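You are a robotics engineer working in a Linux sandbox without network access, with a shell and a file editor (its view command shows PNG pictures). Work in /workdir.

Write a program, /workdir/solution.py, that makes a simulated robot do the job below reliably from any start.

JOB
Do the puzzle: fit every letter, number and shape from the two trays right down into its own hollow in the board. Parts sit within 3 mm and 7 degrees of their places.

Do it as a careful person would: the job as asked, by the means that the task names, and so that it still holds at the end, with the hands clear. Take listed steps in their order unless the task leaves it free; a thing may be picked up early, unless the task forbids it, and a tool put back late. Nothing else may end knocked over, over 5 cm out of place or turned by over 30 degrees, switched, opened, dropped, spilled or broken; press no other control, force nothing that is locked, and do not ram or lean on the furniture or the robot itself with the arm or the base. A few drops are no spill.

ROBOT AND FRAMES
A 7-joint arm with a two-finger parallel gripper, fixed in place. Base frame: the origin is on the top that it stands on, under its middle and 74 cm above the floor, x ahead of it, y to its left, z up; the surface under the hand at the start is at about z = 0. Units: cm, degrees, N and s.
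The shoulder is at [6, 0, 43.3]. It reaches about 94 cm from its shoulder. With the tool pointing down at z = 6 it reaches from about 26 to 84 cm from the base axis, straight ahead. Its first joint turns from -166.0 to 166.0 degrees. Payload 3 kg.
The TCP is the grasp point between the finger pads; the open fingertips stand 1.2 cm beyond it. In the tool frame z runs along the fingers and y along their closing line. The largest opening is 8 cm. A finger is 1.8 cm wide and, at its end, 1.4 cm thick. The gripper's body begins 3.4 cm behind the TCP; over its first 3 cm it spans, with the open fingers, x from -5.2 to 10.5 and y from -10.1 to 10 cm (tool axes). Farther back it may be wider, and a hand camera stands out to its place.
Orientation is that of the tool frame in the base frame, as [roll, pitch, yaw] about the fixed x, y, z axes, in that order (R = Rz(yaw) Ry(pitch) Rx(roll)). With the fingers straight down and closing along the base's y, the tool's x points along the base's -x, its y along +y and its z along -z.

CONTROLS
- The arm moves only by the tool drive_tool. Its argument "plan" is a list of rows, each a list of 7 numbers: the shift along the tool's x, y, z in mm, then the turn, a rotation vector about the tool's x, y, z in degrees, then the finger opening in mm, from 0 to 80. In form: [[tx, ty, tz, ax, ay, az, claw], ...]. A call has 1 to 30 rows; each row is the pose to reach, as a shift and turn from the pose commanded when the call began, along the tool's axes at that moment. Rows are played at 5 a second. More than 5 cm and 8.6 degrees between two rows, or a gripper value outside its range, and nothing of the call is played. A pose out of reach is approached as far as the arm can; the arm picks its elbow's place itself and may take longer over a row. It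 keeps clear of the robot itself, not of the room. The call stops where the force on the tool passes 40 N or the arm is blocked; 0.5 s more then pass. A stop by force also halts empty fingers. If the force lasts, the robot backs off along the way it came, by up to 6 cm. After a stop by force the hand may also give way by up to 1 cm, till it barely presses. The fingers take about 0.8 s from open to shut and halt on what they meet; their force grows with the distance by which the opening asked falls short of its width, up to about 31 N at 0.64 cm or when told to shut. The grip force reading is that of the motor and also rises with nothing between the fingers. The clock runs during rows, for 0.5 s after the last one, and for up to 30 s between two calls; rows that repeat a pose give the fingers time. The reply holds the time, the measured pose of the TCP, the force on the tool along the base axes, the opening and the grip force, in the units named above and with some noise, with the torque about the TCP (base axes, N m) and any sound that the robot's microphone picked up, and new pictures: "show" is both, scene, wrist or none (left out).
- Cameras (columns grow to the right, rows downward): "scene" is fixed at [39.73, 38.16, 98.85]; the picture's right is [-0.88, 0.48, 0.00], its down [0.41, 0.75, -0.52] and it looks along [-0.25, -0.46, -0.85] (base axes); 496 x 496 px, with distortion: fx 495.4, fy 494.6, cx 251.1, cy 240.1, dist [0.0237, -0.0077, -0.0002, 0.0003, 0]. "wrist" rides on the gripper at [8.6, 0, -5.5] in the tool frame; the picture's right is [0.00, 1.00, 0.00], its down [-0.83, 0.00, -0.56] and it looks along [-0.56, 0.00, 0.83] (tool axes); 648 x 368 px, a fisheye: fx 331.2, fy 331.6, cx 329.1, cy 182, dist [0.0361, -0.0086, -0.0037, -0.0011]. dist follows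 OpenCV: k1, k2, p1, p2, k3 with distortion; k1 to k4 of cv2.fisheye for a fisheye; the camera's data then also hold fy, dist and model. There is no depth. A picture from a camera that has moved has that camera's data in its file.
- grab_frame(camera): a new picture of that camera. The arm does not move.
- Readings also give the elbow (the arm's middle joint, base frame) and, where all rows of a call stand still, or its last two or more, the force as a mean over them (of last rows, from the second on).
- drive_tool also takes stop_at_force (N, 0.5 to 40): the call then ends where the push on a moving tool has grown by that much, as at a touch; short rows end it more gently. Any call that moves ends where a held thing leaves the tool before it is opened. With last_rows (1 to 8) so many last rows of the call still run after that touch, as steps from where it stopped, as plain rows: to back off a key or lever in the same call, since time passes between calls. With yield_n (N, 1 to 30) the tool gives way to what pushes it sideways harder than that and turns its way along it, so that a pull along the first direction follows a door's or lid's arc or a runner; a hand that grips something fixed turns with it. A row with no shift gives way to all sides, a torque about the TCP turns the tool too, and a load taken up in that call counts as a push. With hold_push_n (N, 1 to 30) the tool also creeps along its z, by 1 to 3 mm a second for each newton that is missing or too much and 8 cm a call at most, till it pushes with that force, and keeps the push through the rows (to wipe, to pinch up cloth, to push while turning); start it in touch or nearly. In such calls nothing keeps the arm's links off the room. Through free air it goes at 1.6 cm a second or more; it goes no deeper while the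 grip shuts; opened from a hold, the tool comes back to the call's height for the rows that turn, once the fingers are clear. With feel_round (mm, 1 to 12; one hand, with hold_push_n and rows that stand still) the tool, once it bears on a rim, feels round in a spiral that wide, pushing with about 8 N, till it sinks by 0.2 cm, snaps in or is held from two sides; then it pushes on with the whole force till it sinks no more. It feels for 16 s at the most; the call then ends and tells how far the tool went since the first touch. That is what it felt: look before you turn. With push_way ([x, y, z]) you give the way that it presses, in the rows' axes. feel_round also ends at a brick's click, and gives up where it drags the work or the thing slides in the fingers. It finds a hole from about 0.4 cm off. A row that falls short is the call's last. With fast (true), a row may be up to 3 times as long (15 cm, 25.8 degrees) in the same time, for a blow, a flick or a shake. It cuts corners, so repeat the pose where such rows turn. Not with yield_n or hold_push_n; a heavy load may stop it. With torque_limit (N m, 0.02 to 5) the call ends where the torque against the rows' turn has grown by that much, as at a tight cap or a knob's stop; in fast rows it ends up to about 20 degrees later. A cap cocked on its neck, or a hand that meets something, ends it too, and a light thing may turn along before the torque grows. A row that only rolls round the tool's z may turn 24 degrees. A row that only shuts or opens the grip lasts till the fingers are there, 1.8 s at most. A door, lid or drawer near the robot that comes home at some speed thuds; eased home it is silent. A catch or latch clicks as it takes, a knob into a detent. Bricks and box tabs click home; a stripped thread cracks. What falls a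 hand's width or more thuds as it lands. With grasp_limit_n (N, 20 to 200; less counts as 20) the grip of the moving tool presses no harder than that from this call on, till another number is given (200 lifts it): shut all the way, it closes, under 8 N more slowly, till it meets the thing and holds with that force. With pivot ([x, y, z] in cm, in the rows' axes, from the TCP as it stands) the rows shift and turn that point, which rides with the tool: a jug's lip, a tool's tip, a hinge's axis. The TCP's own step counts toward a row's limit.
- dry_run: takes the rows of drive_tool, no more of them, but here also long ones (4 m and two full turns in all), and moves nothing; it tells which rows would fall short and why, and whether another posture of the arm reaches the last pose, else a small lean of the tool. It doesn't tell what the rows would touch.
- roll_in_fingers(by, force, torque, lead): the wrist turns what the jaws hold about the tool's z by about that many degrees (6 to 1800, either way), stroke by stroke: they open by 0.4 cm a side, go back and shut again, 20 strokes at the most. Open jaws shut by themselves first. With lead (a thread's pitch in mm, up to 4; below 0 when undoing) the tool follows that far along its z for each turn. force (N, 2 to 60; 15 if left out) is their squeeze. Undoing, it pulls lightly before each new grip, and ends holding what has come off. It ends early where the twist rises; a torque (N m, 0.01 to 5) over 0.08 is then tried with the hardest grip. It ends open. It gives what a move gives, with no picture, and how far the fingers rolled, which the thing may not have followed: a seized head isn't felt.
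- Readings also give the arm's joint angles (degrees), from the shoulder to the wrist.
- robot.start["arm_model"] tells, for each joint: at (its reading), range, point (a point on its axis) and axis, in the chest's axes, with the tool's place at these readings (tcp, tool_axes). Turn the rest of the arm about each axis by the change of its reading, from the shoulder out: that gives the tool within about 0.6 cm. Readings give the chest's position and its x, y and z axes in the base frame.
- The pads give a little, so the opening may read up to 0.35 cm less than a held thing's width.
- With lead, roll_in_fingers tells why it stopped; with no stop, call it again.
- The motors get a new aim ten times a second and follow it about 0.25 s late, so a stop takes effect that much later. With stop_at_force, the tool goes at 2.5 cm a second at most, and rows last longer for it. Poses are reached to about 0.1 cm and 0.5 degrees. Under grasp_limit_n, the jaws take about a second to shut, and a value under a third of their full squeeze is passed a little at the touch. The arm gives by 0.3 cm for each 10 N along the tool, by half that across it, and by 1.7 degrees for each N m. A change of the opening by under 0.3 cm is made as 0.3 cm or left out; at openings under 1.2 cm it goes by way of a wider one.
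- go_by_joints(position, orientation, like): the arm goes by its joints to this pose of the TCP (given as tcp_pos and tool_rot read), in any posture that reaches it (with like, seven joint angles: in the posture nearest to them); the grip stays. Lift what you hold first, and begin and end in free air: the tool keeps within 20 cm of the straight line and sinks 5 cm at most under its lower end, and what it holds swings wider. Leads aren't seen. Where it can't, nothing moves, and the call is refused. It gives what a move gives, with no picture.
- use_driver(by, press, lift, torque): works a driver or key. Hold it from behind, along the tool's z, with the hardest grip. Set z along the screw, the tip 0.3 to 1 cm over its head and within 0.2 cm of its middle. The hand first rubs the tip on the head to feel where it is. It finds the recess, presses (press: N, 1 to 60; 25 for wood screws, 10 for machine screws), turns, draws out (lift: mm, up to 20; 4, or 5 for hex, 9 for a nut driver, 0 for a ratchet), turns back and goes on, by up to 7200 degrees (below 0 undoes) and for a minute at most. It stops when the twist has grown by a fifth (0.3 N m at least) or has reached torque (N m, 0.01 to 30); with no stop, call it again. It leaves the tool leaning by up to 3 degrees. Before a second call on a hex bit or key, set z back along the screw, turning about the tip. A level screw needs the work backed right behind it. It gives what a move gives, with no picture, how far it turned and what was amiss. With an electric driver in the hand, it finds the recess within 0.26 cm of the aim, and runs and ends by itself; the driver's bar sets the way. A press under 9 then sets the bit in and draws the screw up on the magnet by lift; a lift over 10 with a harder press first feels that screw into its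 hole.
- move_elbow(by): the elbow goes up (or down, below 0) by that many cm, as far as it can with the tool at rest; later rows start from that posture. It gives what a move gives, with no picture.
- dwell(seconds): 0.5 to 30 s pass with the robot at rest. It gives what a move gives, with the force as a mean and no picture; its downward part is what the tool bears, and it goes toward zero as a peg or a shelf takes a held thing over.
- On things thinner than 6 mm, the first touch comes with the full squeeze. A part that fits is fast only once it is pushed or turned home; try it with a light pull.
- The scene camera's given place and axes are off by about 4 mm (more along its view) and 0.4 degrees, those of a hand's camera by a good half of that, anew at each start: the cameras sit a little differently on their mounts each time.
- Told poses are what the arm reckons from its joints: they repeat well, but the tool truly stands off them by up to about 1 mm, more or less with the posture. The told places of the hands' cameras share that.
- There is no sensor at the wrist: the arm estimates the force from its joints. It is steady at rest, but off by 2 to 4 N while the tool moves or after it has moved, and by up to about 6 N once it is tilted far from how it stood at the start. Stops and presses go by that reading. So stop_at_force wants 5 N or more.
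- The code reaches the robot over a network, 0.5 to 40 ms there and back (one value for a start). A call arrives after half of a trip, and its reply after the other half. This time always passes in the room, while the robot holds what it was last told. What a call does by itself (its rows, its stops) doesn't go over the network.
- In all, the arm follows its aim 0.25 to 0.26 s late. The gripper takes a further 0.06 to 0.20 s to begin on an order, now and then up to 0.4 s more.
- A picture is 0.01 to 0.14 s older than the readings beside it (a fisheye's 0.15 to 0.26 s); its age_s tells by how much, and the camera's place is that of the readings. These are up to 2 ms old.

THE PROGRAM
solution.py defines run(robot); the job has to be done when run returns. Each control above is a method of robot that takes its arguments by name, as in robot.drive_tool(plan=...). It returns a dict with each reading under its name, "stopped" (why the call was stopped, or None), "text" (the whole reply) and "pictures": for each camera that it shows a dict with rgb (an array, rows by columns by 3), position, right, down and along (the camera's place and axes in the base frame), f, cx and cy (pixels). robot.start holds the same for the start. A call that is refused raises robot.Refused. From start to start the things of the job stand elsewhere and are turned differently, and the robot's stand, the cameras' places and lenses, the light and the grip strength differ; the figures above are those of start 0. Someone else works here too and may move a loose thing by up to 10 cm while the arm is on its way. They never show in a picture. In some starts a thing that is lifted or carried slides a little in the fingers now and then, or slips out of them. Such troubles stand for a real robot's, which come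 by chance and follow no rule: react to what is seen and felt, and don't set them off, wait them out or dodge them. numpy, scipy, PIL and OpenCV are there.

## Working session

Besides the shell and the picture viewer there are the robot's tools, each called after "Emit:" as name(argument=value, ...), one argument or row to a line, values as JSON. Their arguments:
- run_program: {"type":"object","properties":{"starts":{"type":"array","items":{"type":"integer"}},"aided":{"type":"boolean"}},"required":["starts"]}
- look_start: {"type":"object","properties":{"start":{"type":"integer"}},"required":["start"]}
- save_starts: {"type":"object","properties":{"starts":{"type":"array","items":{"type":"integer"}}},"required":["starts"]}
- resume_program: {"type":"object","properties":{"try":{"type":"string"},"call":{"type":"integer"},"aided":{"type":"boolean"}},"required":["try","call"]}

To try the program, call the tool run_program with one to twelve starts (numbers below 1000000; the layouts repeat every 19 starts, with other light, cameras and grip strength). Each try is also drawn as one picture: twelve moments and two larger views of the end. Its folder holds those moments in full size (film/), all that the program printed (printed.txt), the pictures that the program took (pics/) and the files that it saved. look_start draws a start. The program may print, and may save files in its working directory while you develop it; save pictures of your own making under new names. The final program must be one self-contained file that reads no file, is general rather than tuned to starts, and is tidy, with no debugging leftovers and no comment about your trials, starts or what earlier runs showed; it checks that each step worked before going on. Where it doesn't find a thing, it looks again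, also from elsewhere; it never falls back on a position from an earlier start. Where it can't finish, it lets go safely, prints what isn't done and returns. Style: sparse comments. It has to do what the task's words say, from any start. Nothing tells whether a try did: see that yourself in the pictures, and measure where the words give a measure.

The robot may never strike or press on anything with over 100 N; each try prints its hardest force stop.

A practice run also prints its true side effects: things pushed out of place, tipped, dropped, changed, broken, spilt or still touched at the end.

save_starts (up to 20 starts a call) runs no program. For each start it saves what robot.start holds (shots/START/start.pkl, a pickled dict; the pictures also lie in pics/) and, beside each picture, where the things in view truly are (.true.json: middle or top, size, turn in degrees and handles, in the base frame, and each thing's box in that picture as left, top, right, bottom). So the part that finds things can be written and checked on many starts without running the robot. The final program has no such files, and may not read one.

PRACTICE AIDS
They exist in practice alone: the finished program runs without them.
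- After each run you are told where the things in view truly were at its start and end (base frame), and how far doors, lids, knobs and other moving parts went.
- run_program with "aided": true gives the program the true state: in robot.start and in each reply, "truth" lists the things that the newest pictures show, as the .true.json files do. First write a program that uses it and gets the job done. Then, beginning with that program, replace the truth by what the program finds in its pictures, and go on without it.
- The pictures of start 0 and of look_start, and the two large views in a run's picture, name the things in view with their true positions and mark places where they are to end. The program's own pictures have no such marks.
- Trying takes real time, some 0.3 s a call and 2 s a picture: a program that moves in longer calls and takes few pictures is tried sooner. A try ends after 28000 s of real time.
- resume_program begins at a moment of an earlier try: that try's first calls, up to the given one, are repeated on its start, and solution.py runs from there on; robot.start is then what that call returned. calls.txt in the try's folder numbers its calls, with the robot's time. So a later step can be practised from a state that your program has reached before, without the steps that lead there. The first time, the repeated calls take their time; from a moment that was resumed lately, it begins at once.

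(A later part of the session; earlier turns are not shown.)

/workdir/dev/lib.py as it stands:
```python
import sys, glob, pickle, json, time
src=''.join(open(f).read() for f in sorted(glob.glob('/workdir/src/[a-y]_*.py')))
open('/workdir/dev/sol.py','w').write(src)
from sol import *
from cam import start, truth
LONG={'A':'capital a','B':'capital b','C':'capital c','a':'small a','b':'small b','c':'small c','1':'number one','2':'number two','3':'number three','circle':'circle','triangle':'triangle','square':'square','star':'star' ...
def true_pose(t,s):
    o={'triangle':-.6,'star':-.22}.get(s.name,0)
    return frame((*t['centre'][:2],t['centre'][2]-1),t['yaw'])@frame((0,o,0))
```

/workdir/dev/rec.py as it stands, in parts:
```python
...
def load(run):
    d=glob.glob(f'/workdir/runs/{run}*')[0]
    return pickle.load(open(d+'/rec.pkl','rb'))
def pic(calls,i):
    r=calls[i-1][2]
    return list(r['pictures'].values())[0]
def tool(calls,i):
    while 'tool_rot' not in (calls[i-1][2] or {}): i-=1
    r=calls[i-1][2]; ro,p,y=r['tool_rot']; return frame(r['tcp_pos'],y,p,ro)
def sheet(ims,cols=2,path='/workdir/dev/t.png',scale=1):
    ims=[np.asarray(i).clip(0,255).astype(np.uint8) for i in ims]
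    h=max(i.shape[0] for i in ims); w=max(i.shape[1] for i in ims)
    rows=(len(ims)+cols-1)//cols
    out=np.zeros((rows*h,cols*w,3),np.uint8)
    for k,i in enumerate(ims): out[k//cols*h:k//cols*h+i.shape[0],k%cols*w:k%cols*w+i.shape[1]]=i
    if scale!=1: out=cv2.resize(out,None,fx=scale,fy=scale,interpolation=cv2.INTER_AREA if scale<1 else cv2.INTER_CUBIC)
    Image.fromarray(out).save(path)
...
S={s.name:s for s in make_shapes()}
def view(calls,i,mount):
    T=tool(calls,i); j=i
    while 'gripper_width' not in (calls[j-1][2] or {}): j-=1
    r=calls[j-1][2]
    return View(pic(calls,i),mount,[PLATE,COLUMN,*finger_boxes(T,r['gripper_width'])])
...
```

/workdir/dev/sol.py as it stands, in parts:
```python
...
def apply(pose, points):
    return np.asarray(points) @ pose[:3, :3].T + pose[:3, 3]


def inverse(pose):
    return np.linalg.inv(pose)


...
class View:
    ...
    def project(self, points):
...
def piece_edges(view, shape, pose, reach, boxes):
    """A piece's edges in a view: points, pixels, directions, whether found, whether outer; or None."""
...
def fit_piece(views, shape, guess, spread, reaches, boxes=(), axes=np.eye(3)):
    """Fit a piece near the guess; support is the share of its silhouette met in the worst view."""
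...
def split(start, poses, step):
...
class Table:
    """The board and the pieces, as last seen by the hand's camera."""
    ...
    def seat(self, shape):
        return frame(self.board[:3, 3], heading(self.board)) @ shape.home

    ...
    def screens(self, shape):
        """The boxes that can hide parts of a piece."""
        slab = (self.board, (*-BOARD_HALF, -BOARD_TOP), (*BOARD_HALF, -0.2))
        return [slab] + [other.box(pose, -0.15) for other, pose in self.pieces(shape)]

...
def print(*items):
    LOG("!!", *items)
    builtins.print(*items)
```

View /workdir/dev/t.png

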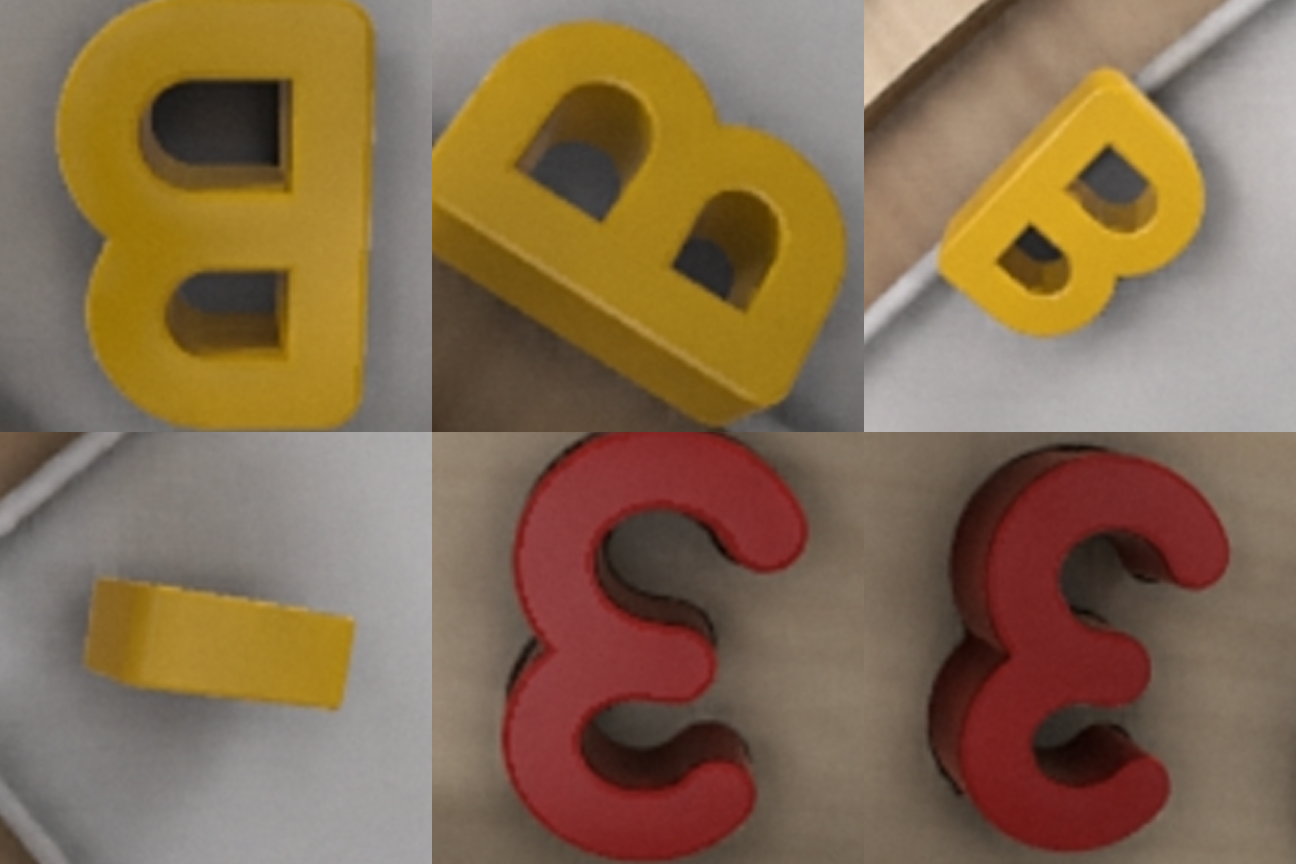

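```bash
cd /workdir/dev; cat >> rec.py <<'EOF'
class Dummy:
    def __init__(s,T): s.pose=T
def table(st,calls,i):
    sn=st['snaps'][i]; T=Table.__new__(Table); T.shapes=list(S.values()); T.mount=sn['mount']; T.board=sn['board']
    T.seated={S[n] for n in sn['seated']}; T.loose={S[n]:p for n,p in sn['loose'].items()}; T.stray_views={}; T.tray_places={}
    T.held=S.get(sn['held']); T.hold=sn['hold']; T.arm=Dummy(tool(calls,i)); T.room=inverse(T.board)
    return T
def edges_overlay(v,s,pose,boxes=(),zoom=4,half=75,reach=2):
    c=v.project(apply(pose,(0,0,1))); x0,y0=np.round(c-half).astype(int)
    im=cv2.warpAffine(v.rgb.astype(np.uint8),np.array([[zoom,0,-x0*zoom],[0,zoom,-y0*zoom]],float),(2*half*zoom,)*2,flags=cv2.INTER_CUBIC)
    e=piece_edges(v,s,pose,reach,boxes)
    if e is None: return im
    pts,pix,ac,found,outer=e; q=v.project(apply(pose,pts)); m=((q-pix)*ac).sum(1)
    for a,f,o,mm in zip(q,found,outer,m):
        col=(255,255,255) if f and abs(mm)<1.3 else (0,255,255) if f else (0,0,255)
        cv2.circle(im,tuple(np.round((a-[x0,y0])*zoom).astype(int)),2 if o else 1,col,-1)
    return im
EOF
cat > t.py <<'EOF'
from rec import *
ims=[]
for run,ids,name in (('008_start3',(155,158),'3'),('008_start3',(335,338),'c')):
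    st,calls=load(run); T=table(st,calls,ids[1]); s=S[name]
    vs=[view(calls,i,T.mount) for i in ids]
    f=fit_piece(vs,s,T.seat(s),(0.2,0.2,0.4,5,5,4),(7,4,2,2),T.screens(s)); print(f[1:])
    ims+=[edges_overlay(v,s,f.pose,T.screens(s),3,80) for v in vs]
sheet(ims,2)
EOF
python3 t.py; grep -E "check" ../runs/008_start6/log.txt | awk '{print $1,$3,$4,$5,$6,$7,$8,$9,$10,$11}' | awk '{printf "%s | ", $0} NR%2==0{print ""}'
```

```text
(np.float64(0.25), 2)
(np.float64(0.9032258064516129), 2)
50 1 [-0.12 -0.03 -0.04] [-0.35 -1.51 -0.06] [1.00 2] | 133 3 [0.03 0.03 -0.06] [-0.09 -1.11 0.08] [0.95 2] | 
153 star [-0.07 0.05 -0.93] [4.63 0.95 -0.57] [0.58 2] | 176 star [0.01 -0.09 -0.17] [-0.61 0.32 0.08] [0.54 2] | 
184 star [-0.04 0.03 -0.15] [0.63 0.88 0.21] [1.00 2] | 236 square [-0.03 0.03 -0.08] [-0.02 -0.53 0.42] [1.00 2] | 
259 a [-0.04 -0.00 0.02] [-1.63 -0.98 -0.81] [0.97 2] | 328 c [0.05 -0.02 -0.03] [0.48 0.26 0.00] [0.96 2] | 
371 b [-0.07 -0.02 -0.00] [-1.02 -0.88 0.59] [0.99 2] | 414 triangle [0.01 0.03 -0.06] [0.14 0.31 -0.18] [0.99 2] | 
469 circle [-0.08 -0.00 -0.11] [-2.39 -2.33 -0.54] [0.55 2] | 477 circle [-0.06 0.03 -0.06] [2.01 0.98 0.08] [0.99 2] | 
520 A [-0.01 -0.03 -0.00] [1.51 0.97 0.35] [0.96 2] | 553 B [0.03 0.06 -0.99] [-2.32 4.04 -0.12] [0.55 2] | 
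576 B [-0.03 -0.01 -0.07] [-0.65 -1.01 0.49] [0.95 2] | 619 C [-0.03 0.00 -0.04] [-0.94 0.05 0.13] [0.99 2] | 
625 A [0.03 0.04 -0.07] [-0.32 -0.86 0.40] [1.00 1] | 625 B [0.03 -0.08 -0.09] [-1.90 -1.66 0.85] [1.00 1] | 
625 C [-0.06 -0.02 -0.00] [-1.14 -2.40 0.16] [1.00 2] | 625 a [-0.01 0.08 -0.03] [-0.66 -1.48 0.37] [0.96 2] | 
625 b [-0.08 -0.01 -0.08] [-0.65 -2.91 0.68] [0.99 2] | 625 c [-0.07 -0.02 0.02] [-0.39 -3.35 0.15] [1.00 2] | 
625 1 [-0.06 0.04 -0.09] [-0.38 -1.54 0.24] [0.99 2] | 625 3 [0.02 -0.00 -0.00] [2.00 -0.90 -0.85] [1.00 2] | 
625 circle [-0.02 0.03 -0.04] [1.48 4.33 0.06] [0.99 2] | 625 triangle [-0.03 0.01 -0.06] [-0.05 1.69 -0.13] [0.95 2] | 
625 square [0.02 0.04 -0.03] [1.15 2.54 0.16] [1.00 2] | 625 star [-0.09 0.00 -0.05] [1.44 0.88 0.37] [1.00 2] | 
631 A [0.05 -0.11 -0.09] [-0.99 0.86 0.09] [1.00 2] | 637 B [0.05 -0.11 -0.01] [-2.32 1.06 0.27] [1.00 2] | 
643 circle [-0.04 0.02 -0.05] [-0.03 1.23 0.10] [1.00 2] | 686 2 [0.04 -0.04 -0.02] [-0.33 -0.77 -0.09] [0.94 2] | 
692 A [0.03 0.05 -0.08] [-0.64 -0.63 0.37] [1.00 1] | 692 B [0.04 -0.07 -0.12] [-1.74 -1.45 0.77] [1.00 1] | 
692 C [-0.07 -0.02 -0.04] [-0.86 -3.08 -0.09] [0.98 2] | 692 a [-0.03 0.09 -0.03] [-1.62 -1.73 1.04] [0.98 2] | 
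692 b [-0.08 -0.01 -0.11] [-0.49 -3.22 0.56] [0.99 2] | 692 c [-0.08 -0.02 0.01] [-0.30 -3.61 -0.05] [0.98 2] | 
692 1 [-0.08 0.06 -0.11] [-0.86 -1.68 0.64] [1.00 2] | 692 2 [-0.02 -0.01 -0.09] [-0.55 -1.35 0.24] [1.00 2] | 
692 3 [0.00 -0.00 -0.00] [1.90 -0.81 -0.82] [1.00 2] | 692 circle [-0.03 0.03 -0.08] [1.82 4.57 0.23] [0.95 2] | 
692 triangle [-0.07 -0.01 -0.15] [-0.43 1.23 -0.25] [0.95 2] | 692 square [-0.01 0.04 -0.05] [0.69 2.31 0.24] [1.00 2] | 
692 star [-0.12 -0.00 -0.10] [1.77 0.92 0.33] [0.95 2] | 698 A [-0.06 -0.08 -0.04] [-0.72 -1.19 0.29] [1.00 2] | 
704 B [0.04 -0.12 -0.12] [-1.13 1.02 0.36] [0.99 2] | 710 c [-0.07 0.00 0.03] [-0.11 -3.14 0.22] [1.00 2] | 
716 circle [-0.06 0.02 -0.02] [0.33 0.87 -0.03] [1.00 2] | 
```

View /workdir/dev/t.png

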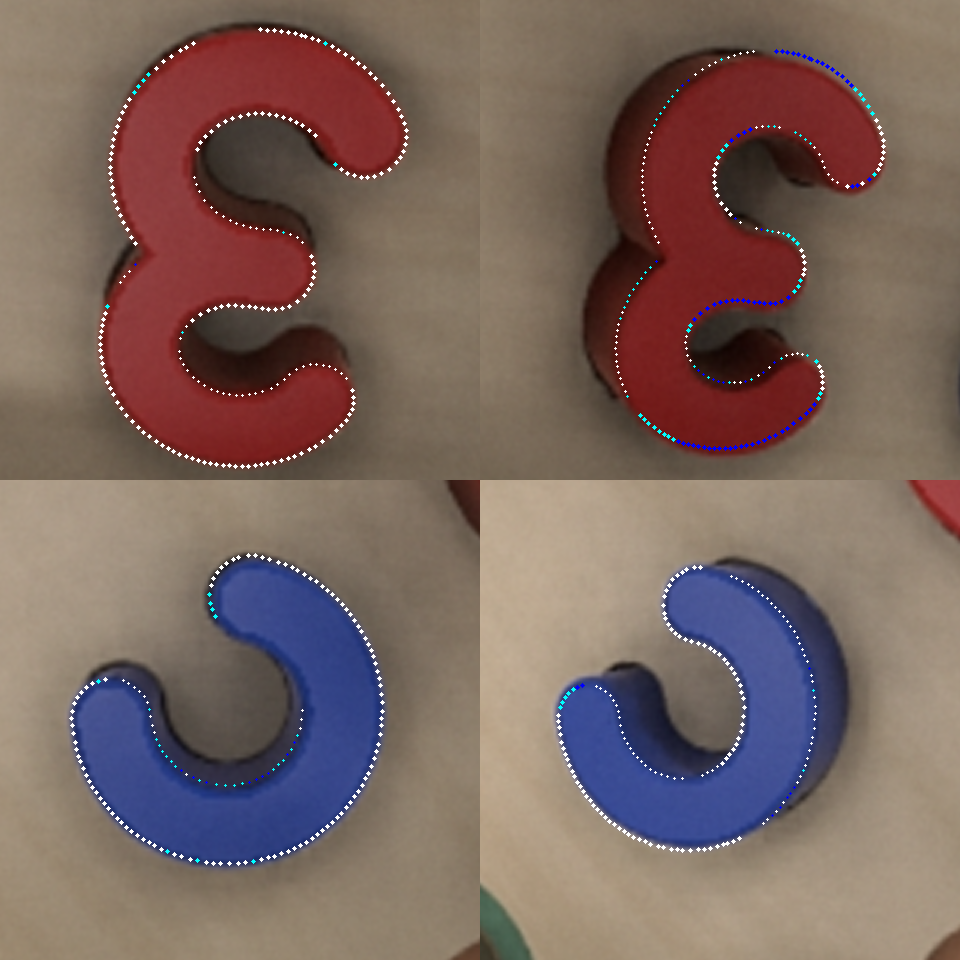

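```bash
cd /workdir; cat > dev/stat.sh <<'EOF'
python3 - "$@" <<'PY'
import re,sys,glob,numpy as np
H=[];P=[]
for pat in sys.argv[1:]:
  for f in sorted(glob.glob(f'/workdir/runs/{pat}*/log.txt')):
    name='';first=True
    for l in open(f):
        w=l.split()
        if len(w)>2 and w[1]=='plan': name=w[2];first=True
        v=[float(x) for x in re.findall(r'-?\d+\.?\d*',l)]
        if len(w)>1 and w[1]=='held':
            if abs(v[3])>0.2 or max(abs(v[4]),abs(v[5]))>3 or abs(v[6])>5 or v[7]<0.8: print(f.split('/')[-2],name,l.strip())
            H.append(v[1:8])
        if len(w)>1 and w[1]=='push' and w[2][0]=='[': P.append(v[5])
H=np.array(H); P=np.array(P); print(len(H),'held sd',H.std(0).round(2),'pushes',len(P),'on rim',(P>0.25).sum())
PY
EOF
bash dev/stat.sh 007_start[148] 008 | head -40; cd dev; python3 rec.py 008_start3 d 151 158 | cut -c1-120; python3 -c "
from rec import *
st,c=load('008_start3'); print([ (k,v) for k,v in pic(c,158).items() if k!='rgb']); print(np.round(c[156][1]['plan'],1))"
```

```text
007_start1 1 40   held [-0.25 0.05 0.24] [0.34 3.17 0.05] [0.82 180]
007_start1 2 65   held [0.00 0.00 0.00] [0.00 0.00 0.00] [0.00 0]
007_start4 1 33   held [0.05 0.01 -0.05] [0.53 -1.25 -0.16] [0.73 180]
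007_start4 1 36   held [-0.06 -0.04 0.02] [-0.88 1.01 0.15] [0.68 180]
007_start8 1 44   held [0.02 -0.01 0.02] [-0.71 -0.13 -0.07] [0.79 170]
007_start8 1 54   held [-0.06 -0.21 0.08] [-4.93 0.95 -0.29] [0.78 152]
007_start8 1 59   held [0.01 0.16 -0.01] [3.48 0.63 0.50] [0.75 143]
007_start8 triangle 256   held [-0.03 0.07 -0.39] [-1.24 0.24 -0.13] [0.86 166]
008_start3 square 219   held [0.06 -0.03 -0.33] [-0.07 -1.50 0.12] [1.00 1]
008_start3 C 631   held [0.07 0.10 0.10] [4.02 -1.54 -3.02] [0.91 1]
008_start6 c 289   held [0.03 0.20 -0.11] [4.67 0.11 -3.14] [0.84 1]
100 held sd [0.06 0.06 0.08 1.   0.85 0.96 0.11] pushes 28 on rim 3
151 drive 11 208.8 [29.28, -3.53, 3.22] [-37.7  20.    0.7] F [1.8, -0.5, 1.0] w 3.42 30.3 stopped in row 11: the force 
152 drive 3 210.2 [29.28, -3.53, 3.21] [-37.7  20.    0.7] F [2.1, -0.4, 0.2] w 4.22 0.1 
153 drive 5 211.7 [29.24, -3.49, 6.28] [-37.7  20.    0.7] F [1.4, -0.2, -0.4] w 4.22 0.0 
154 drive 3 212.8 [32.82, -6.33, 6.69] [-37.7  20.    0.7] F [1.9, 0.6, 0.4] w 8.0 0.0 
157 drive 3 214.0 [29.64, -10.45, 7.21] [-37.7  20.    0.7] F [1.3, 0.6, 0.2] w 8.0 0.0 
[('position', array([24.66, -6.74, 15.25])), ('right', array([0.6152, 0.7882, 0.0123])), ('down', array([ 0.7621, -0.5988,  0.2462])), ('along', array([ 0.2014, -0.1421, -0.9692])), ('f', 331.2), ('cx', 329.1), ('cy', 182.0), ('fy', 331.6), ('dist', array([ 0.0361, -0.0086, -0.0037, -0.0011])), ('model', 'fisheye'), ('age_s', 0.233)]
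[[  0.9 -26.1  -2.7   0.    0.    0.   80. ]
 [  1.7 -52.3  -5.3   0.    0.    0.   80. ]
 [  1.7 -52.3  -5.3   0.    0.    0.   80. ]]
```

```bash
cd /workdir; ls; cat build.sh; wc -l src/*; cat src/a_model.py
```

```text
build.sh
dev
pics
runs
shots
solution.py
src
src_v1
start0
#!/bin/bash
cat /workdir/src/[a-z]_*.py | sed "s/^CHAOS = 0.0/CHAOS = ${1:-0.0}/" > /workdir/solution.py; python3 -m py_compile /workdir/solution.py && rm -rf /workdir/__pycache__
  246 src/a_model.py
  344 src/b_vision.py
  166 src/c_arm.py
  622 src/d_job.py
   18 src/e_log.py
   76 src/z_record.py
 1472 total
"""Fit the letters, numbers and shapes of a wooden puzzle into their hollows.

Lengths are in cm and angles in degrees; a pose is a 4 x 4 matrix in the base frame.
A piece's frame lies in its underside, the board's frame in its top.
"""
from collections import namedtuple
from contextlib import suppress
from itertools import product

import cv2
import numpy as np
from scipy.ndimage import gaussian_filter1d
from scipy.spatial import cKDTree
from scipy.spatial.transform import Rotation

THICK = 2.0
CENTRE = (0, 0, THICK / 2)
BOARD_HALF = np.array([18.0, 11.8])
BOARD_TOP = 1.6
HOLLOW_DEPTH = 0.6
HOLLOW_PLAY = 0.1
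TRAY_FLOOR = 0.5

# Range of hue, least saturation, and the paint on the floor of a hollow.
COLOURS = {
    "yellow": (63, 105, 0.205, (213, 181, 101)),
    "orange": (40, 64, 0.225, (212, 152, 102)),
    "red": (18, 42, 0.17, (180, 100, 90)),
    "pink": (-28, 21, 0.10, (200, 134, 147)),
    "purple": (-80, -25, 0.05, (145, 110, 140)),
    "blue": (-135, -76, 0.05, (105, 115, 145)),
    "green": (125, 205, 0.07, (122, 154, 115)),
}
WOOD = (220, 198, 158)


# ---------------------------------------------------------------- geometry

def frame(xyz=(0, 0, 0), yaw=0.0, pitch=0.0, roll=0.0):
    pose = np.eye(4)
    pose[:3, :3] = Rotation.from_euler("xyz", [roll, pitch, yaw], degrees=True).as_matrix()
    pose[:3, 3] = xyz
    return pose


def apply(pose, points):
    return np.asarray(points) @ pose[:3, :3].T + pose[:3, 3]


def inverse(pose):
    return np.linalg.inv(pose)


def shifted(pose, by):
    return frame(by) @ pose


def raised(pose, by):
    return shifted(pose, (0, 0, by))


def nudged(pose, change):
    """The pose shifted by change[:3] and turned by change[3:6] about its own origin."""
    out = pose.copy()
    out[:3, :3] = cv2.Rodrigues(np.radians(np.asarray(change[3:6], float)))[0] @ pose[:3, :3]
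    out[:3, 3] += change[:3]
    return out


def turned(pose, by):
    """A piece's pose turned about its centre by a rotation vector."""
    return nudged(pose @ frame(CENTRE), [0, 0, 0, *by]) @ inverse(frame(CENTRE))


def turn_between(a, b):
    return Rotation.from_matrix(a[:3, :3].T @ b[:3, :3]).as_rotvec(degrees=True)


def angle_between(a, b):
    return float(np.linalg.norm(turn_between(a, b)))


def distance(a, b):
    return float(np.linalg.norm(a[:3, 3] - b[:3, 3]))


def heading(pose):
    return float(np.degrees(np.arctan2(pose[1, 0], pose[0, 0])))


def slant(pose):
    return float(np.degrees(np.arccos(np.clip(pose[2, 2], -1, 1))))


def wrap(angle, low=-180.0, period=360.0):
    return (angle - low) % period + low


def at_height(points, z):
    return np.concatenate([points, np.full((*points.shape[:-1], 1), float(z))], axis=-1)


def lattice(*axes):
    return np.stack(np.meshgrid(*axes), axis=-1).reshape(-1, len(axes)).astype(float)


def hidden(points, eye, boxes):
    """Which points a box (pose, low corner, high corner) hides from the eye."""
    out = np.zeros(len(points), bool)
    for pose, low, high in boxes:
        back = inverse(pose)
        start = apply(back, eye)
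        way = apply(back, points) - start + 1e-9
        a, b = (np.array(low) - start) / way, (np.array(high) - start) / way
        enter, leave = np.minimum(a, b).max(axis=1), np.maximum(a, b).min(axis=1)
        out |= (enter < leave) & (enter < 1) & (leave > 0)
    return out


# ---------------------------------------------------------------- the puzzle

Grip = namedtuple("Grip", "middle angle width cost")


def arc(x, y, rx, ry, start=0, end=360):
    t = np.radians(np.linspace(start, end, 60))
    return list(zip(x + rx * np.cos(t), y + ry * np.sin(t)))


def polygon(radii, first=90):
    t = np.radians(first + np.linspace(0, 360, len(radii) + 1))
    r = np.array([*radii, radii[0]])
    return list(zip(r * np.cos(t), r * np.sin(t)))


class Shape:
    """A piece drawn as strokes with a round pen; one that fits in several turns is solid."""

    STEP, SPAN = 0.04, 3.6

    def __init__(self, name, colour, home, strokes, pen=0.5, turns=1):
        self.name, self.colour, self.pen, self.turns = name, colour, pen, turns
        self.home = frame((*home, -HOLLOW_DEPTH))
        self.spine = cKDTree(np.vstack([
            np.linspace(a, b, int(np.hypot(a[0] - b[0], a[1] - b[1]) / 0.02) + 2)
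            for stroke in strokes for a, b in zip(stroke, stroke[1:])]))
        self.axis = np.arange(-self.SPAN, self.SPAN + 1e-6, self.STEP)
        self.field = self.spine.query(lattice(self.axis, self.axis))[0].reshape(len(self.axis), -1)
        if turns > 1:
            core = np.zeros(self.field.shape, np.uint8)
            cv2.fillPoly(core, [self.cells(np.array(strokes[0]))], 1)
            self.field[core > 0] = 0
        self.field -= pen
        self.loops = self.trace(0, cv2.RETR_LIST)
        self.outline = np.vstack(self.loops)
        self.body = np.vstack([at_height(self.outline[::2], z) for z in (0, THICK)])
        self.edge, self.normal = self.with_normals(self.outline, 0)
        self.rim_loop = self.trace(HOLLOW_PLAY, cv2.RETR_EXTERNAL)[0]
        self.rim, self.rim_normal = self.with_normals(self.rim_loop[::2], HOLLOW_PLAY)
        self.area = (self.field < 0).sum() * self.STEP ** 2
        self.grips = self.find_grips()

    def cells(self, points):
        return np.round((points + self.SPAN) / self.STEP).astype(np.int32)

    def clearance(self, points):
        """Signed distance of points, given in the piece's frame, from the piece."""
        inner = np.clip(points[..., :2], -self.SPAN, self.SPAN)
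        cell = self.cells(inner)
        flat = self.field[cell[..., 1], cell[..., 0]] + np.linalg.norm(points[..., :2] - inner, axis=-1)
        return np.maximum(flat, np.abs(points[..., 2] - THICK / 2) - THICK / 2)

    def outward(self, points):
        reach, index = self.spine.query(points)
        foot = self.spine.data[index]
        return foot, (points - foot) / reach[:, None]

    def trace(self, level, mode):
        found = cv2.findContours((self.field < level).astype(np.uint8), mode, cv2.CHAIN_APPROX_NONE)[0]
        loops = [self.outward(self.axis[loop[::2, 0]]) for loop in found]
        return [foot + normal * (self.pen + level) for foot, normal in loops]

    def with_normals(self, points, level):
        normal = self.outward(points)[1]
        smooth = self.spine.query(points + 0.12 * normal)[0] > self.pen + level + 0.11
        return points[smooth], normal[smooth]

    def box(self, pose, margin=0.1):
        return pose, self.body.min(axis=0) - margin, self.body.max(axis=0) + margin

    def alike(self, pose):
        """The poses that look the same as this one."""
        return [pose @ frame(yaw=360 * k / self.turns) for k in range(self.turns)]

    def nearest(self, pose, to):
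        return min(self.alike(pose), key=lambda other: angle_between(other, to))

    def find_grips(self):
        """Places where both pads bear squarely on the piece and face each other."""
        found = []
        for angle in range(0, 180, 2):
            turn = frame(yaw=angle)[:2, :2]
            x, y = (self.outline @ turn).T
            for offset in np.arange(-1.8, 1.81, 0.15):
                pad, finger = np.abs(x - offset) < 0.55, np.abs(x - offset) < 1.25
                if not pad.any():
                    continue
                low, high = y[pad].min(), y[pad].max()
                if y[finger].max() > high + 0.025 or y[finger].min() < low - 0.025 or high - low < 1.5:
                    continue
                a, b = x[finger & (y > high - 0.03)], x[finger & (y < low + 0.03)]
                skew = max(0, abs(np.median(a) - np.median(b)) - max(np.ptp(a), np.ptp(b)) / 2 + 0.2)
                if skew > 0.2 * (high - low):
                    continue
                flat = min(max(np.ptp(a), np.ptp(b)), 1.8)
                astray = max(abs(np.median(a) - offset), abs(np.median(b) - offset))
                cost = (8 * skew / (high - low) + 0.6 * (1.8 - flat) + 4 * max(0, 0.65 - flat)
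                        + 0.8 * astray + 0.3 * abs(offset))
                found.append(Grip(turn @ [offset, (low + high) / 2], angle, high - low, cost))
        kept, period = [], 360 / np.lcm(2, self.turns)
        for grip in sorted(found, key=lambda g: g.cost):
            if grip.cost < 3 and all(abs(wrap(grip.angle - g.angle, -period / 2, period)) > 11 for g in kept):
                kept.append(grip)
        return kept


def make_shapes():
    return [
        Shape("A", "pink", (-13.68, 7.39), [[(-1.79, -2.2), (0, 2.2), (1.79, -2.2)], [(-1.2, -0.9), (1.2, -0.9)]]),
        Shape("B", "yellow", (-7.01, 7.39), [
            [(-1.35, 0.1), (-1.35, 2.2), *arc(-0.03, 1.15, 1.1, 1.05, 90, -90), (-1.35, 0.1),
             *arc(0.19, -1.05, 1.17, 1.15, 90, -90), (-1.35, -2.2), (-1.35, 0.1)]]),
        Shape("C", "green", (-0.49, 7.39), [arc(0.3, 0, 1.89, 2.2, 48, 312)]),
        Shape("a", "red", (-13.66, -0.6), [arc(-0.01, 0, 1.34, 1.34), [(1.36, -1.38), (1.36, 1.38)]]),
        Shape("b", "orange", (-7.1, 0), [arc(0.02, -0.86, 1.34, 1.34), [(-1.37, -2.2), (-1.37, 2.2)]]),
        Shape("c", "blue", (-0.55, -0.6), [arc(0.27, 0, 1.39, 1.39, 53, 307)]),
        Shape("1", "purple", (-13.59, -7.4), [
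            [(-1.07, 1.29), (0.01, 2.2), (0.01, -2.2)], [(-1.08, -2.2), (1.08, -2.2)]]),
        Shape("2", "blue", (-7.08, -7.4), [[*arc(0, 0.95, 1.23, 1.25, 160, -43), (-1.28, -2.2), (1.28, -2.2)]]),
        Shape("3", "red", (-0.38, -7.4), [
            [*arc(-0.1, 1.15, 1.19, 1.05, 150, -90), (-0.39, 0.1), *arc(-0.1, -1.05, 1.29, 1.15, 90, -150)]]),
        Shape("circle", "orange", (6.51, 3.99), [arc(0, 0, 1.8, 1.8)], pen=0.39, turns=24),
        Shape("triangle", "green", (13.31, 3.39), [polygon([2.385] * 3)], pen=0.39, turns=3),
        Shape("square", "yellow", (6.51, -4.0), [polygon([2.225] * 4, 45)], pen=0.42, turns=4),
        Shape("star", "pink", (13.3, -4.21), [polygon([2.286, 1.06] * 5)], pen=0.29, turns=5),
    ]
```

```bash
cd /workdir; cat src/b_vision.py
```

```text
# ---------------------------------------------------------------- seeing

Sighting = namedtuple("Sighting", "pose support count")


def chroma(rgb):
    share = np.asarray(rgb, np.float32) + 2
    red, green, blue = np.moveaxis(share / share.sum(axis=-1, keepdims=True), -1, 0)
    return np.stack([0.707 * (red - green), 0.408 * (red + green - 2 * blue)], axis=-1)


class View:
    """A picture with its camera model and the boxes that stand in its way."""

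    def __init__(self, picture, mount=np.eye(4), boxes=()):
        u, _, v = np.linalg.svd(np.array([picture["right"], picture["down"], picture["along"]], float).T)
        self.told = frame(picture["position"])
        self.told[:3, :3] = u @ v
        self.set_mount(mount)
        self.boxes = list(boxes)
        self.rgb = np.asarray(picture["rgb"], np.float32)
        self.focal = np.array([picture["f"], picture.get("fy", picture["f"])], float)
        self.centre = np.array([picture["cx"], picture["cy"]], float)
        self.lens = np.array(picture.get("dist", np.zeros(5)), float)
        self.fisheye = picture.get("model") == "fisheye"
        smooth = cv2.GaussianBlur(self.rgb, (0, 0), 0.8)
        self.chroma = chroma(smooth)
        self.bright = smooth.max(axis=-1)
        self.paints = {}

    def set_mount(self, mount):
        self.pose = self.told @ mount
        self.eye = self.pose[:3, 3]

    def project(self, points):
        x, y, z = np.moveaxis((points - self.eye) @ self.pose[:3, :3], -1, 0)
        k = self.lens
        if self.fisheye:
            radius = np.hypot(x, y) + 1e-9
            angle = np.minimum(np.arctan2(radius, z), 1.35)
            a2 = angle ** 2
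            gain = angle * (1 + a2 * (k[0] + a2 * (k[1] + a2 * (k[2] + a2 * k[3])))) / radius
            x, y = x * gain, y * gain
        else:
            x, y = x / np.maximum(z, 1e-3), y / np.maximum(z, 1e-3)
            r2 = np.minimum(x * x + y * y, 2)
            gain = 1 + r2 * (k[0] + r2 * (k[1] + r2 * k[4]))
            x, y = (x * gain + 2 * k[2] * x * y + k[3] * (r2 + 2 * x * x),
                    y * gain + 2 * k[3] * x * y + k[2] * (r2 + 2 * y * y))
        return np.stack([x, y], axis=-1) * self.focal + self.centre

    def ground(self, pixel, z):
        """Where the ray through a pixel meets the height z, or None."""
        undistort = cv2.fisheye.undistortPoints if self.fisheye else cv2.undistortPoints
        flat = (np.array(pixel, float) - self.centre) / self.focal
        ray = self.pose[:3, :3] @ [*undistort(flat.reshape(1, 1, 2), np.eye(3), self.lens).ravel(), 1]
        if ray[2] > -0.35 * np.linalg.norm(ray):
            return None
        return self.eye + ray * (z - self.eye[2]) / ray[2]

    def shows(self, points, boxes=(), border=4):
        pixel = self.project(points)
        size = np.array(self.rgb.shape[1::-1])
        inside = ((pixel > border) & (pixel < size - 1 - border)).all(axis=-1)
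        return inside & ~hidden(points, self.eye, self.boxes + list(boxes))

    def paint(self, colour):
        """How much each pixel looks like a piece of this colour, from 0 to 1."""
        if colour not in self.paints:
            low, high, least, _ = COLOURS[colour]
            x, y = self.chroma[..., 0] - 0.005, self.chroma[..., 1] - 0.008
            off = np.abs(wrap(np.degrees(np.arctan2(y, x)) - (low + high) / 2))
            self.paints[colour] = (np.clip(((high - low) / 2 - off) / 4 + 0.5, 0, 1)
                                   * np.clip((np.hypot(x, y) - least) / 0.04 + 0.5, 0, 1)
                                   * np.clip((self.bright - 22) / 16, 0, 1)).astype(np.float32)
        return self.paints[colour]

    def covered(self, things):
        """The pixels that these things, each a set of points, take up."""
        mask = np.zeros(self.bright.shape, np.float32)
        for points in things:
            if self.shows(points, border=0).any():
                cv2.fillConvexPoly(mask, cv2.convexHull(np.round(self.project(points)).astype(np.int32)), 1.0)
        return cv2.dilate(mask, np.ones((5, 5)))


def sample(image, pixels, method=cv2.INTER_LINEAR):
    pixels = np.clip(pixels, -1e4, 1e4).astype(np.float32)
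    return cv2.remap(image, pixels[..., 0], pixels[..., 1], method, borderMode=cv2.BORDER_REPLICATE)


def find_edges(view, pose, points, normals, reach, strength):
    """Search across a model outline for its edge: pixel, outward direction and strength."""
    pixel = view.project(apply(pose, points))
    along = view.project(apply(pose, points + 0.01 * np.cross([0, 0, 1], normals))) - pixel
    out = view.project(apply(pose, points + 0.01 * normals)) - pixel
    across = along[:, ::-1] * [1, -1] / np.linalg.norm(along, axis=1, keepdims=True)
    across *= np.where((across * out).sum(axis=1) < 0, -1, 1)[:, None]
    steps = np.arange(-reach - 0.5, reach + 0.51, 0.5)
    line = pixel[:, None] + steps[:, None] * across[:, None]
    half = 0.5 * across[:, None]
    slope = (sample(view.rgb, line + half, cv2.INTER_CUBIC) - sample(view.rgb, line - half, cv2.INTER_CUBIC))
    score = strength(gaussian_filter1d(slope, 1.0, axis=1, mode="nearest"), line, across[:, None])
    before, middle, after = score[:, :-2], score[:, 1:-1], score[:, 2:]
    peaks = np.where((middle >= before) & (middle > after), middle, 0)
    best = (peaks * np.exp(-0.5 * (steps[1:-1] / reach) ** 2)).argmax(axis=1)
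    a, b, c, peak = (v[np.arange(len(points)), best] for v in (before, middle, after, peaks))
    offset = steps[1:-1][best] + np.clip(0.25 * (a - c) / np.minimum(a - 2 * b + c, -1e-6), -0.25, 0.25)
    return pixel + offset[:, None] * across, across, peak


def solve(misfit, change, spread, weights, scale):
    """Robust Gauss-Newton steps on edge misfits in pixels, held near zero by the spread."""
    steps = np.eye(len(change)) * 1e-3
    now = misfit(change)
    slope = np.stack([(misfit(change + step) - now) / 1e-3 for step in steps], axis=1)
    prior = np.diag(1 / np.asarray(spread, float) ** 2)
    step = np.zeros(len(change))
    for _ in range(6):
        weight = 0.25 * weights / (1 + ((now + slope @ step) / scale) ** 2) ** 2
        step = np.linalg.solve(slope.T @ (slope * weight[:, None]) + prior,
                               -slope.T @ (weight * now) - prior @ change)
    return change + step


def rim_edges(view, board, shapes, reach, boxes=()):
    """The rims of the shapes' hollows: board points, pixels, directions and whether found."""
    points = at_height(np.vstack([s.rim + s.home[:2, 3] for s in shapes]), 0)
    normals = at_height(np.vstack([s.rim_normal for s in shapes]), 0)
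    way = apply(board, points) - view.eye
    seen = view.shows(apply(board, points), boxes, reach + 2) & (-way[:, 2] > 0.5 * np.linalg.norm(way, axis=1))
    if not seen.any():
        return points[seen], np.zeros((0, 2)), np.zeros((0, 2)), np.zeros(0, bool)
    pixel, across, peak = find_edges(view, board, points[seen], normals[seen], reach,
                                     lambda slope, line, way: slope @ [0.2, 0.4, 0.4])
    return points[seen], pixel, across, peak > 2.5


def fit_board(view, board, shapes, spread, reaches, boxes=()):
    change, now, close = np.zeros(7), board, np.zeros(0, bool)
    for reach in reaches:
        points, pixel, across, found = rim_edges(view, now, shapes, reach, boxes)
        if found.sum() < 15:
            return Sighting(board, 0.0, len(found))

        def misfit(c):
            return ((view.project(apply(nudged(board, c), points)) - pixel) * across).sum(axis=1) + c[6]

        change = solve(misfit, change, [*spread, 0.3], found, max(1.0, 0.7 * reach))
        now, close = nudged(board, change), found & (np.abs(misfit(change)) < 1.0)
    return Sighting(now, close.mean(), len(close))


def calibrate(views, board, shapes):
    """The hand camera's true place on its mount, and the board, from several views of it."""
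    change = np.zeros(13)
    spread = [1, 1, 0.06, 0.05, 0.05, 2, 0.3, 0.3, 0.3, 0.4, 0.4, 0.4, 0.3]
    for reach in (8, 5, 3, 2, 2):
        edges = [rim_edges(view, nudged(board, change), shapes, reach) for view in views]
        found = np.concatenate([e[3] for e in edges])

        def misfit(c):
            parts = []
            for view, (points, pixel, across, _) in zip(views, edges):
                view.set_mount(nudged(np.eye(4), c[6:12]))
                parts.append(((view.project(apply(nudged(board, c), points)) - pixel) * across).sum(axis=1))
            return np.concatenate(parts) + c[12]

        change = solve(misfit, change, spread, found, max(1.0, 0.7 * reach))
        close = found & (np.abs(misfit(change)) < 1.0)
    return nudged(np.eye(4), change[6:12]), Sighting(nudged(board, change), close.sum() / max(len(close), 1), len(close))


def spot_board(view, shapes):
    """The board's rough pose from its pattern of colours, or None."""
    scale, middle, half = 2.5, np.array([35.0, 0.0]), 160

    def off_wood(colour):
        off = colour - chroma(WOOD)
        return off / np.maximum(np.linalg.norm(off, axis=-1, keepdims=True), 0.1)

    size = np.round(BOARD_HALF * scale).astype(int) - 2
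    pattern = np.zeros((2 * size[1] + 1, 2 * size[0] + 1, 2), np.float32)
    for shape in shapes:
        loop = np.round(((shape.rim_loop + shape.home[:2, 3]) * scale + size) * 16).astype(np.int32)
        cv2.fillPoly(pattern, [loop], off_wood(chroma(COLOURS[shape.colour][3])).tolist(), shift=4)
    pattern = cv2.GaussianBlur(pattern, (0, 0), 0.7)
    pattern -= pattern.mean(axis=(0, 1))
    axis = np.arange(-half, half + 1) / scale
    points = at_height(lattice(axis, axis) + middle, BOARD_TOP - 0.2)
    plan = off_wood(sample(view.chroma, view.project(points).reshape(len(axis), -1, 2)))
    plan *= view.shows(points).reshape(len(axis), -1, 1)
    best = (0.25, None)
    for yaw in range(0, 360, 3):
        turned = cv2.warpAffine(plan, cv2.getRotationMatrix2D((half, half), yaw, 1), plan.shape[:2])
        _, score, _, corner = cv2.minMaxLoc(cv2.matchTemplate(turned, pattern, cv2.TM_CCORR))
        score /= (pattern ** 2).sum()
        if score > best[0]:
            place = (corner + size - half) / scale
            best = (score, frame((*middle, BOARD_TOP), yaw) @ frame((*place, 0)))
    return best[1]


def visible_edges(view, shape, pose, boxes):
    """Points of a piece's upper and lower edge in view, and which lie on its silhouette."""
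    points = np.vstack([at_height(shape.edge - 0.02 * shape.normal, z) for z in (0.03, THICK - 0.03)])
    normals = at_height(np.vstack([shape.normal] * 2), 0)
    sight = apply(inverse(pose), view.eye) - points
    span = np.linalg.norm(sight, axis=1)
    sight /= span[:, None]
    wall = (sight * normals).sum(axis=1)
    face = sight[:, 2] * (points[:, 2] - THICK / 2) > 0
    steps = np.arange(0.2, 4.5, 0.25)[:, None, None] * sight
    beside = points + 0.12 * normals + (points - [0, 0, THICK / 2]) * [0, 0, 0.04]
    covered = (shape.clearance(beside + steps) < 0).any(axis=0)
    backed = (shape.clearance(beside - steps) < 0).any(axis=0)
    wall_pixels = wall * THICK * view.focal[0] / span
    keep = (face | (wall > 0)) & ~covered & ~((wall_pixels > 0) & (wall_pixels < 3))
    keep &= view.shows(apply(pose, points), boxes)
    outer = (face != (wall > 0)) & ~backed
    return points[keep], normals[keep], outer[keep]


def piece_edges(view, shape, pose, reach, boxes):
    """A piece's edges in a view: points, pixels, directions, whether found, whether outer; or None."""
    points, normals, outer = visible_edges(view, shape, pose, boxes)
    if outer.sum() < 20:
        return None
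    paint = view.paint(shape.colour)

    def strength(slope, line, way):
        inside = np.minimum(sample(paint, line - 1.5 * way), sample(paint, line - 3 * way))
        outside = sample(paint, line + 2.5 * way)
        likely = np.where(outer[:, None], 0.12 + inside * (1 - 0.85 * outside), 0.1 + inside * outside)
        return np.linalg.norm(slope, axis=-1) * gaussian_filter1d(likely, 2.5, axis=1, mode="nearest")

    pixel, across, peak = find_edges(view, pose, points, normals, reach, strength)
    return points, pixel, across, peak > np.where(outer, 3.0, 2.0), outer


def fit_piece(views, shape, guess, spread, reaches, boxes=(), axes=np.eye(3)):
    """Fit a piece near the guess; support is the share of its silhouette met in the worst view."""
    def placed(c):
        return turned(shifted(guess, axes @ c[:3]), axes @ c[3:6])

    change = np.zeros(7)
    for reach in reaches:
        edges = [(view, piece_edges(view, shape, placed(change), reach, boxes)) for view in views]
        edges = [(view, *found) for view, found in edges if found is not None]
        if not edges:
            return Sighting(guess, 0.0, 0)

        def misfits(c):
            pose = placed(c)
            return [((view.project(apply(pose, points)) - pixel) * across).sum(axis=1) + c[6] * outer
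                    for view, points, pixel, across, _, outer in edges]

        weights = np.concatenate([found * np.where(outer, 1, 0.25) for *_, found, outer in edges])
        change = solve(lambda c: np.concatenate(misfits(c)), change, [*spread, 0.4], weights, max(1.0, 0.7 * reach))
    pose, shares = placed(change), []
    for misfit, (_, points, _, _, found, outer) in zip(misfits(change), edges):
        close = found & (np.abs(misfit) < 1.3)
        upper = outer & (apply(pose, points)[:, 2] > apply(pose, CENTRE)[2])
        shares += [close[part].mean() for part in (outer, upper) if part.sum() >= 20]
    return Sighting(pose, min(shares), len(edges))


def match_outline(view, shape, guesses, boxes=(), lookalikes=()):
    """Slide each guess sideways to where its silhouette best covers the piece's colour: gains and shifts."""
    scale, half, room = 7.0, 32, 17
    centre = apply(guesses[0], CENTRE)
    axis = np.arange(-half - room, half + room + 1) / scale
    points = at_height(lattice(axis, axis), 0) + centre
    pixels = view.project(points).reshape(len(axis), -1, 2)
    paint = sample(view.paint(shape.colour), pixels)
    known = view.shows(points, boxes, 1).reshape(paint.shape) * (1 - paint * sample(view.covered(lookalikes), pixels))
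    coloured, plain = paint * known, (1 - paint) * known
    ends = np.cumsum([len(loop) for loop in shape.loops])[:-1]
    corners = np.stack([at_height(shape.outline, z) for z in (0, THICK)])
    gains, shifts = [], []
    for guess in guesses:
        rays = apply(guess, corners) - view.eye
        flat = (view.eye - centre)[:2] + rays[..., :2] * (centre[2] - view.eye[2]) / rays[..., 2:]
        cells = np.round((flat * scale + half) * 16).astype(np.int32)
        body = np.zeros((2 * half + 1,) * 2, np.float32)
        for face in cells:
            cv2.fillPoly(body, np.split(face, ends), 1.0, shift=4)
        cv2.polylines(body, np.ascontiguousarray(cells.swapaxes(0, 1)), False, 1.0, shift=4)
        body = 0.5 * (body + cv2.erode(body, np.ones((3, 3))))
        _, gain, _, corner = cv2.minMaxLoc(cv2.matchTemplate(coloured - plain, body, cv2.TM_CCORR))
        gains.append(gain / scale ** 2)
        shifts.append([*((np.array(corner) - room) / scale), 0])
    return np.array(gains), np.array(shifts)


def blobs(view, shape, z, lookalikes):
    """Middles, at the height z, of the patches of a piece's colour that could be the piece."""
    mask = (view.paint(shape.colour) > 0.5) & (view.covered(lookalikes) == 0)
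    mask = cv2.morphologyEx(mask.astype(np.uint8), cv2.MORPH_OPEN, np.ones((3, 3)))
    _, _, stats, centres = cv2.connectedComponentsWithStats(mask)
    found = []
    for area, pixel in zip(stats[1:, cv2.CC_STAT_AREA], centres[1:]):
        point = view.ground(pixel, z) if area > 40 else None
        if point is not None:
            size = area * (np.linalg.norm(point - view.eye) / view.focal[0]) ** 2
            if 0.35 * shape.area < size < 70:
                found.append(point)
    return found


def crossing(eyes, targets):
    """The point nearest to the lines from the eyes through their targets."""
    ways = [(target - eye) / np.linalg.norm(target - eye) for eye, target in zip(eyes, targets)]
    planes = [np.eye(3) - np.outer(way, way) for way in ways]
    return np.linalg.solve(sum(planes), sum(plane @ eye for plane, eye in zip(planes, eyes)))


def search_pose(views, shape, centre, slants, boxes, lookalikes):
    """Find a piece near a point in two views, trying every turn at these slants."""
    def ranked(guesses):
        matches = [match_outline(view, shape, guesses, boxes, lookalikes) for view in views]
        for k in np.argsort(-sum(gains for gains, _ in matches)):
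            middle = apply(guesses[k], CENTRE)
            place = crossing([view.eye for view in views], [middle + shifts[k] for _, shifts in matches])
            yield shifted(guesses[k], place - middle)

    guesses = [frame(centre, way, tilt) @ frame(yaw=spin - way) @ inverse(frame(CENTRE)) for tilt in slants
               for way in np.linspace(0, 360, int(20 * np.sin(np.radians(tilt))) + 1, endpoint=False)
               for spin in np.arange(0, 360 / shape.turns, 15)]
    starts = []
    for pose in ranked(guesses):
        if all(angle_between(shape.nearest(pose, other), other) > 24 for other in starts):
            starts.append(pose)
        if len(starts) == 4:
            break
    best = Sighting(None, 0.0, 0)
    for start in starts:
        if 0.5 < apply(start, CENTRE)[2] < 7:
            start = next(ranked([turned(start, by) for by in lattice(*[(-12, -6, 0, 6, 12)] * 3)]))
            seen = fit_piece(views, shape, start, (0.5, 0.5, 0.5, 8, 8, 8), (8, 5, 3, 2, 2), boxes)
            best = max(best, seen, key=lambda s: s.support)
    return best
```

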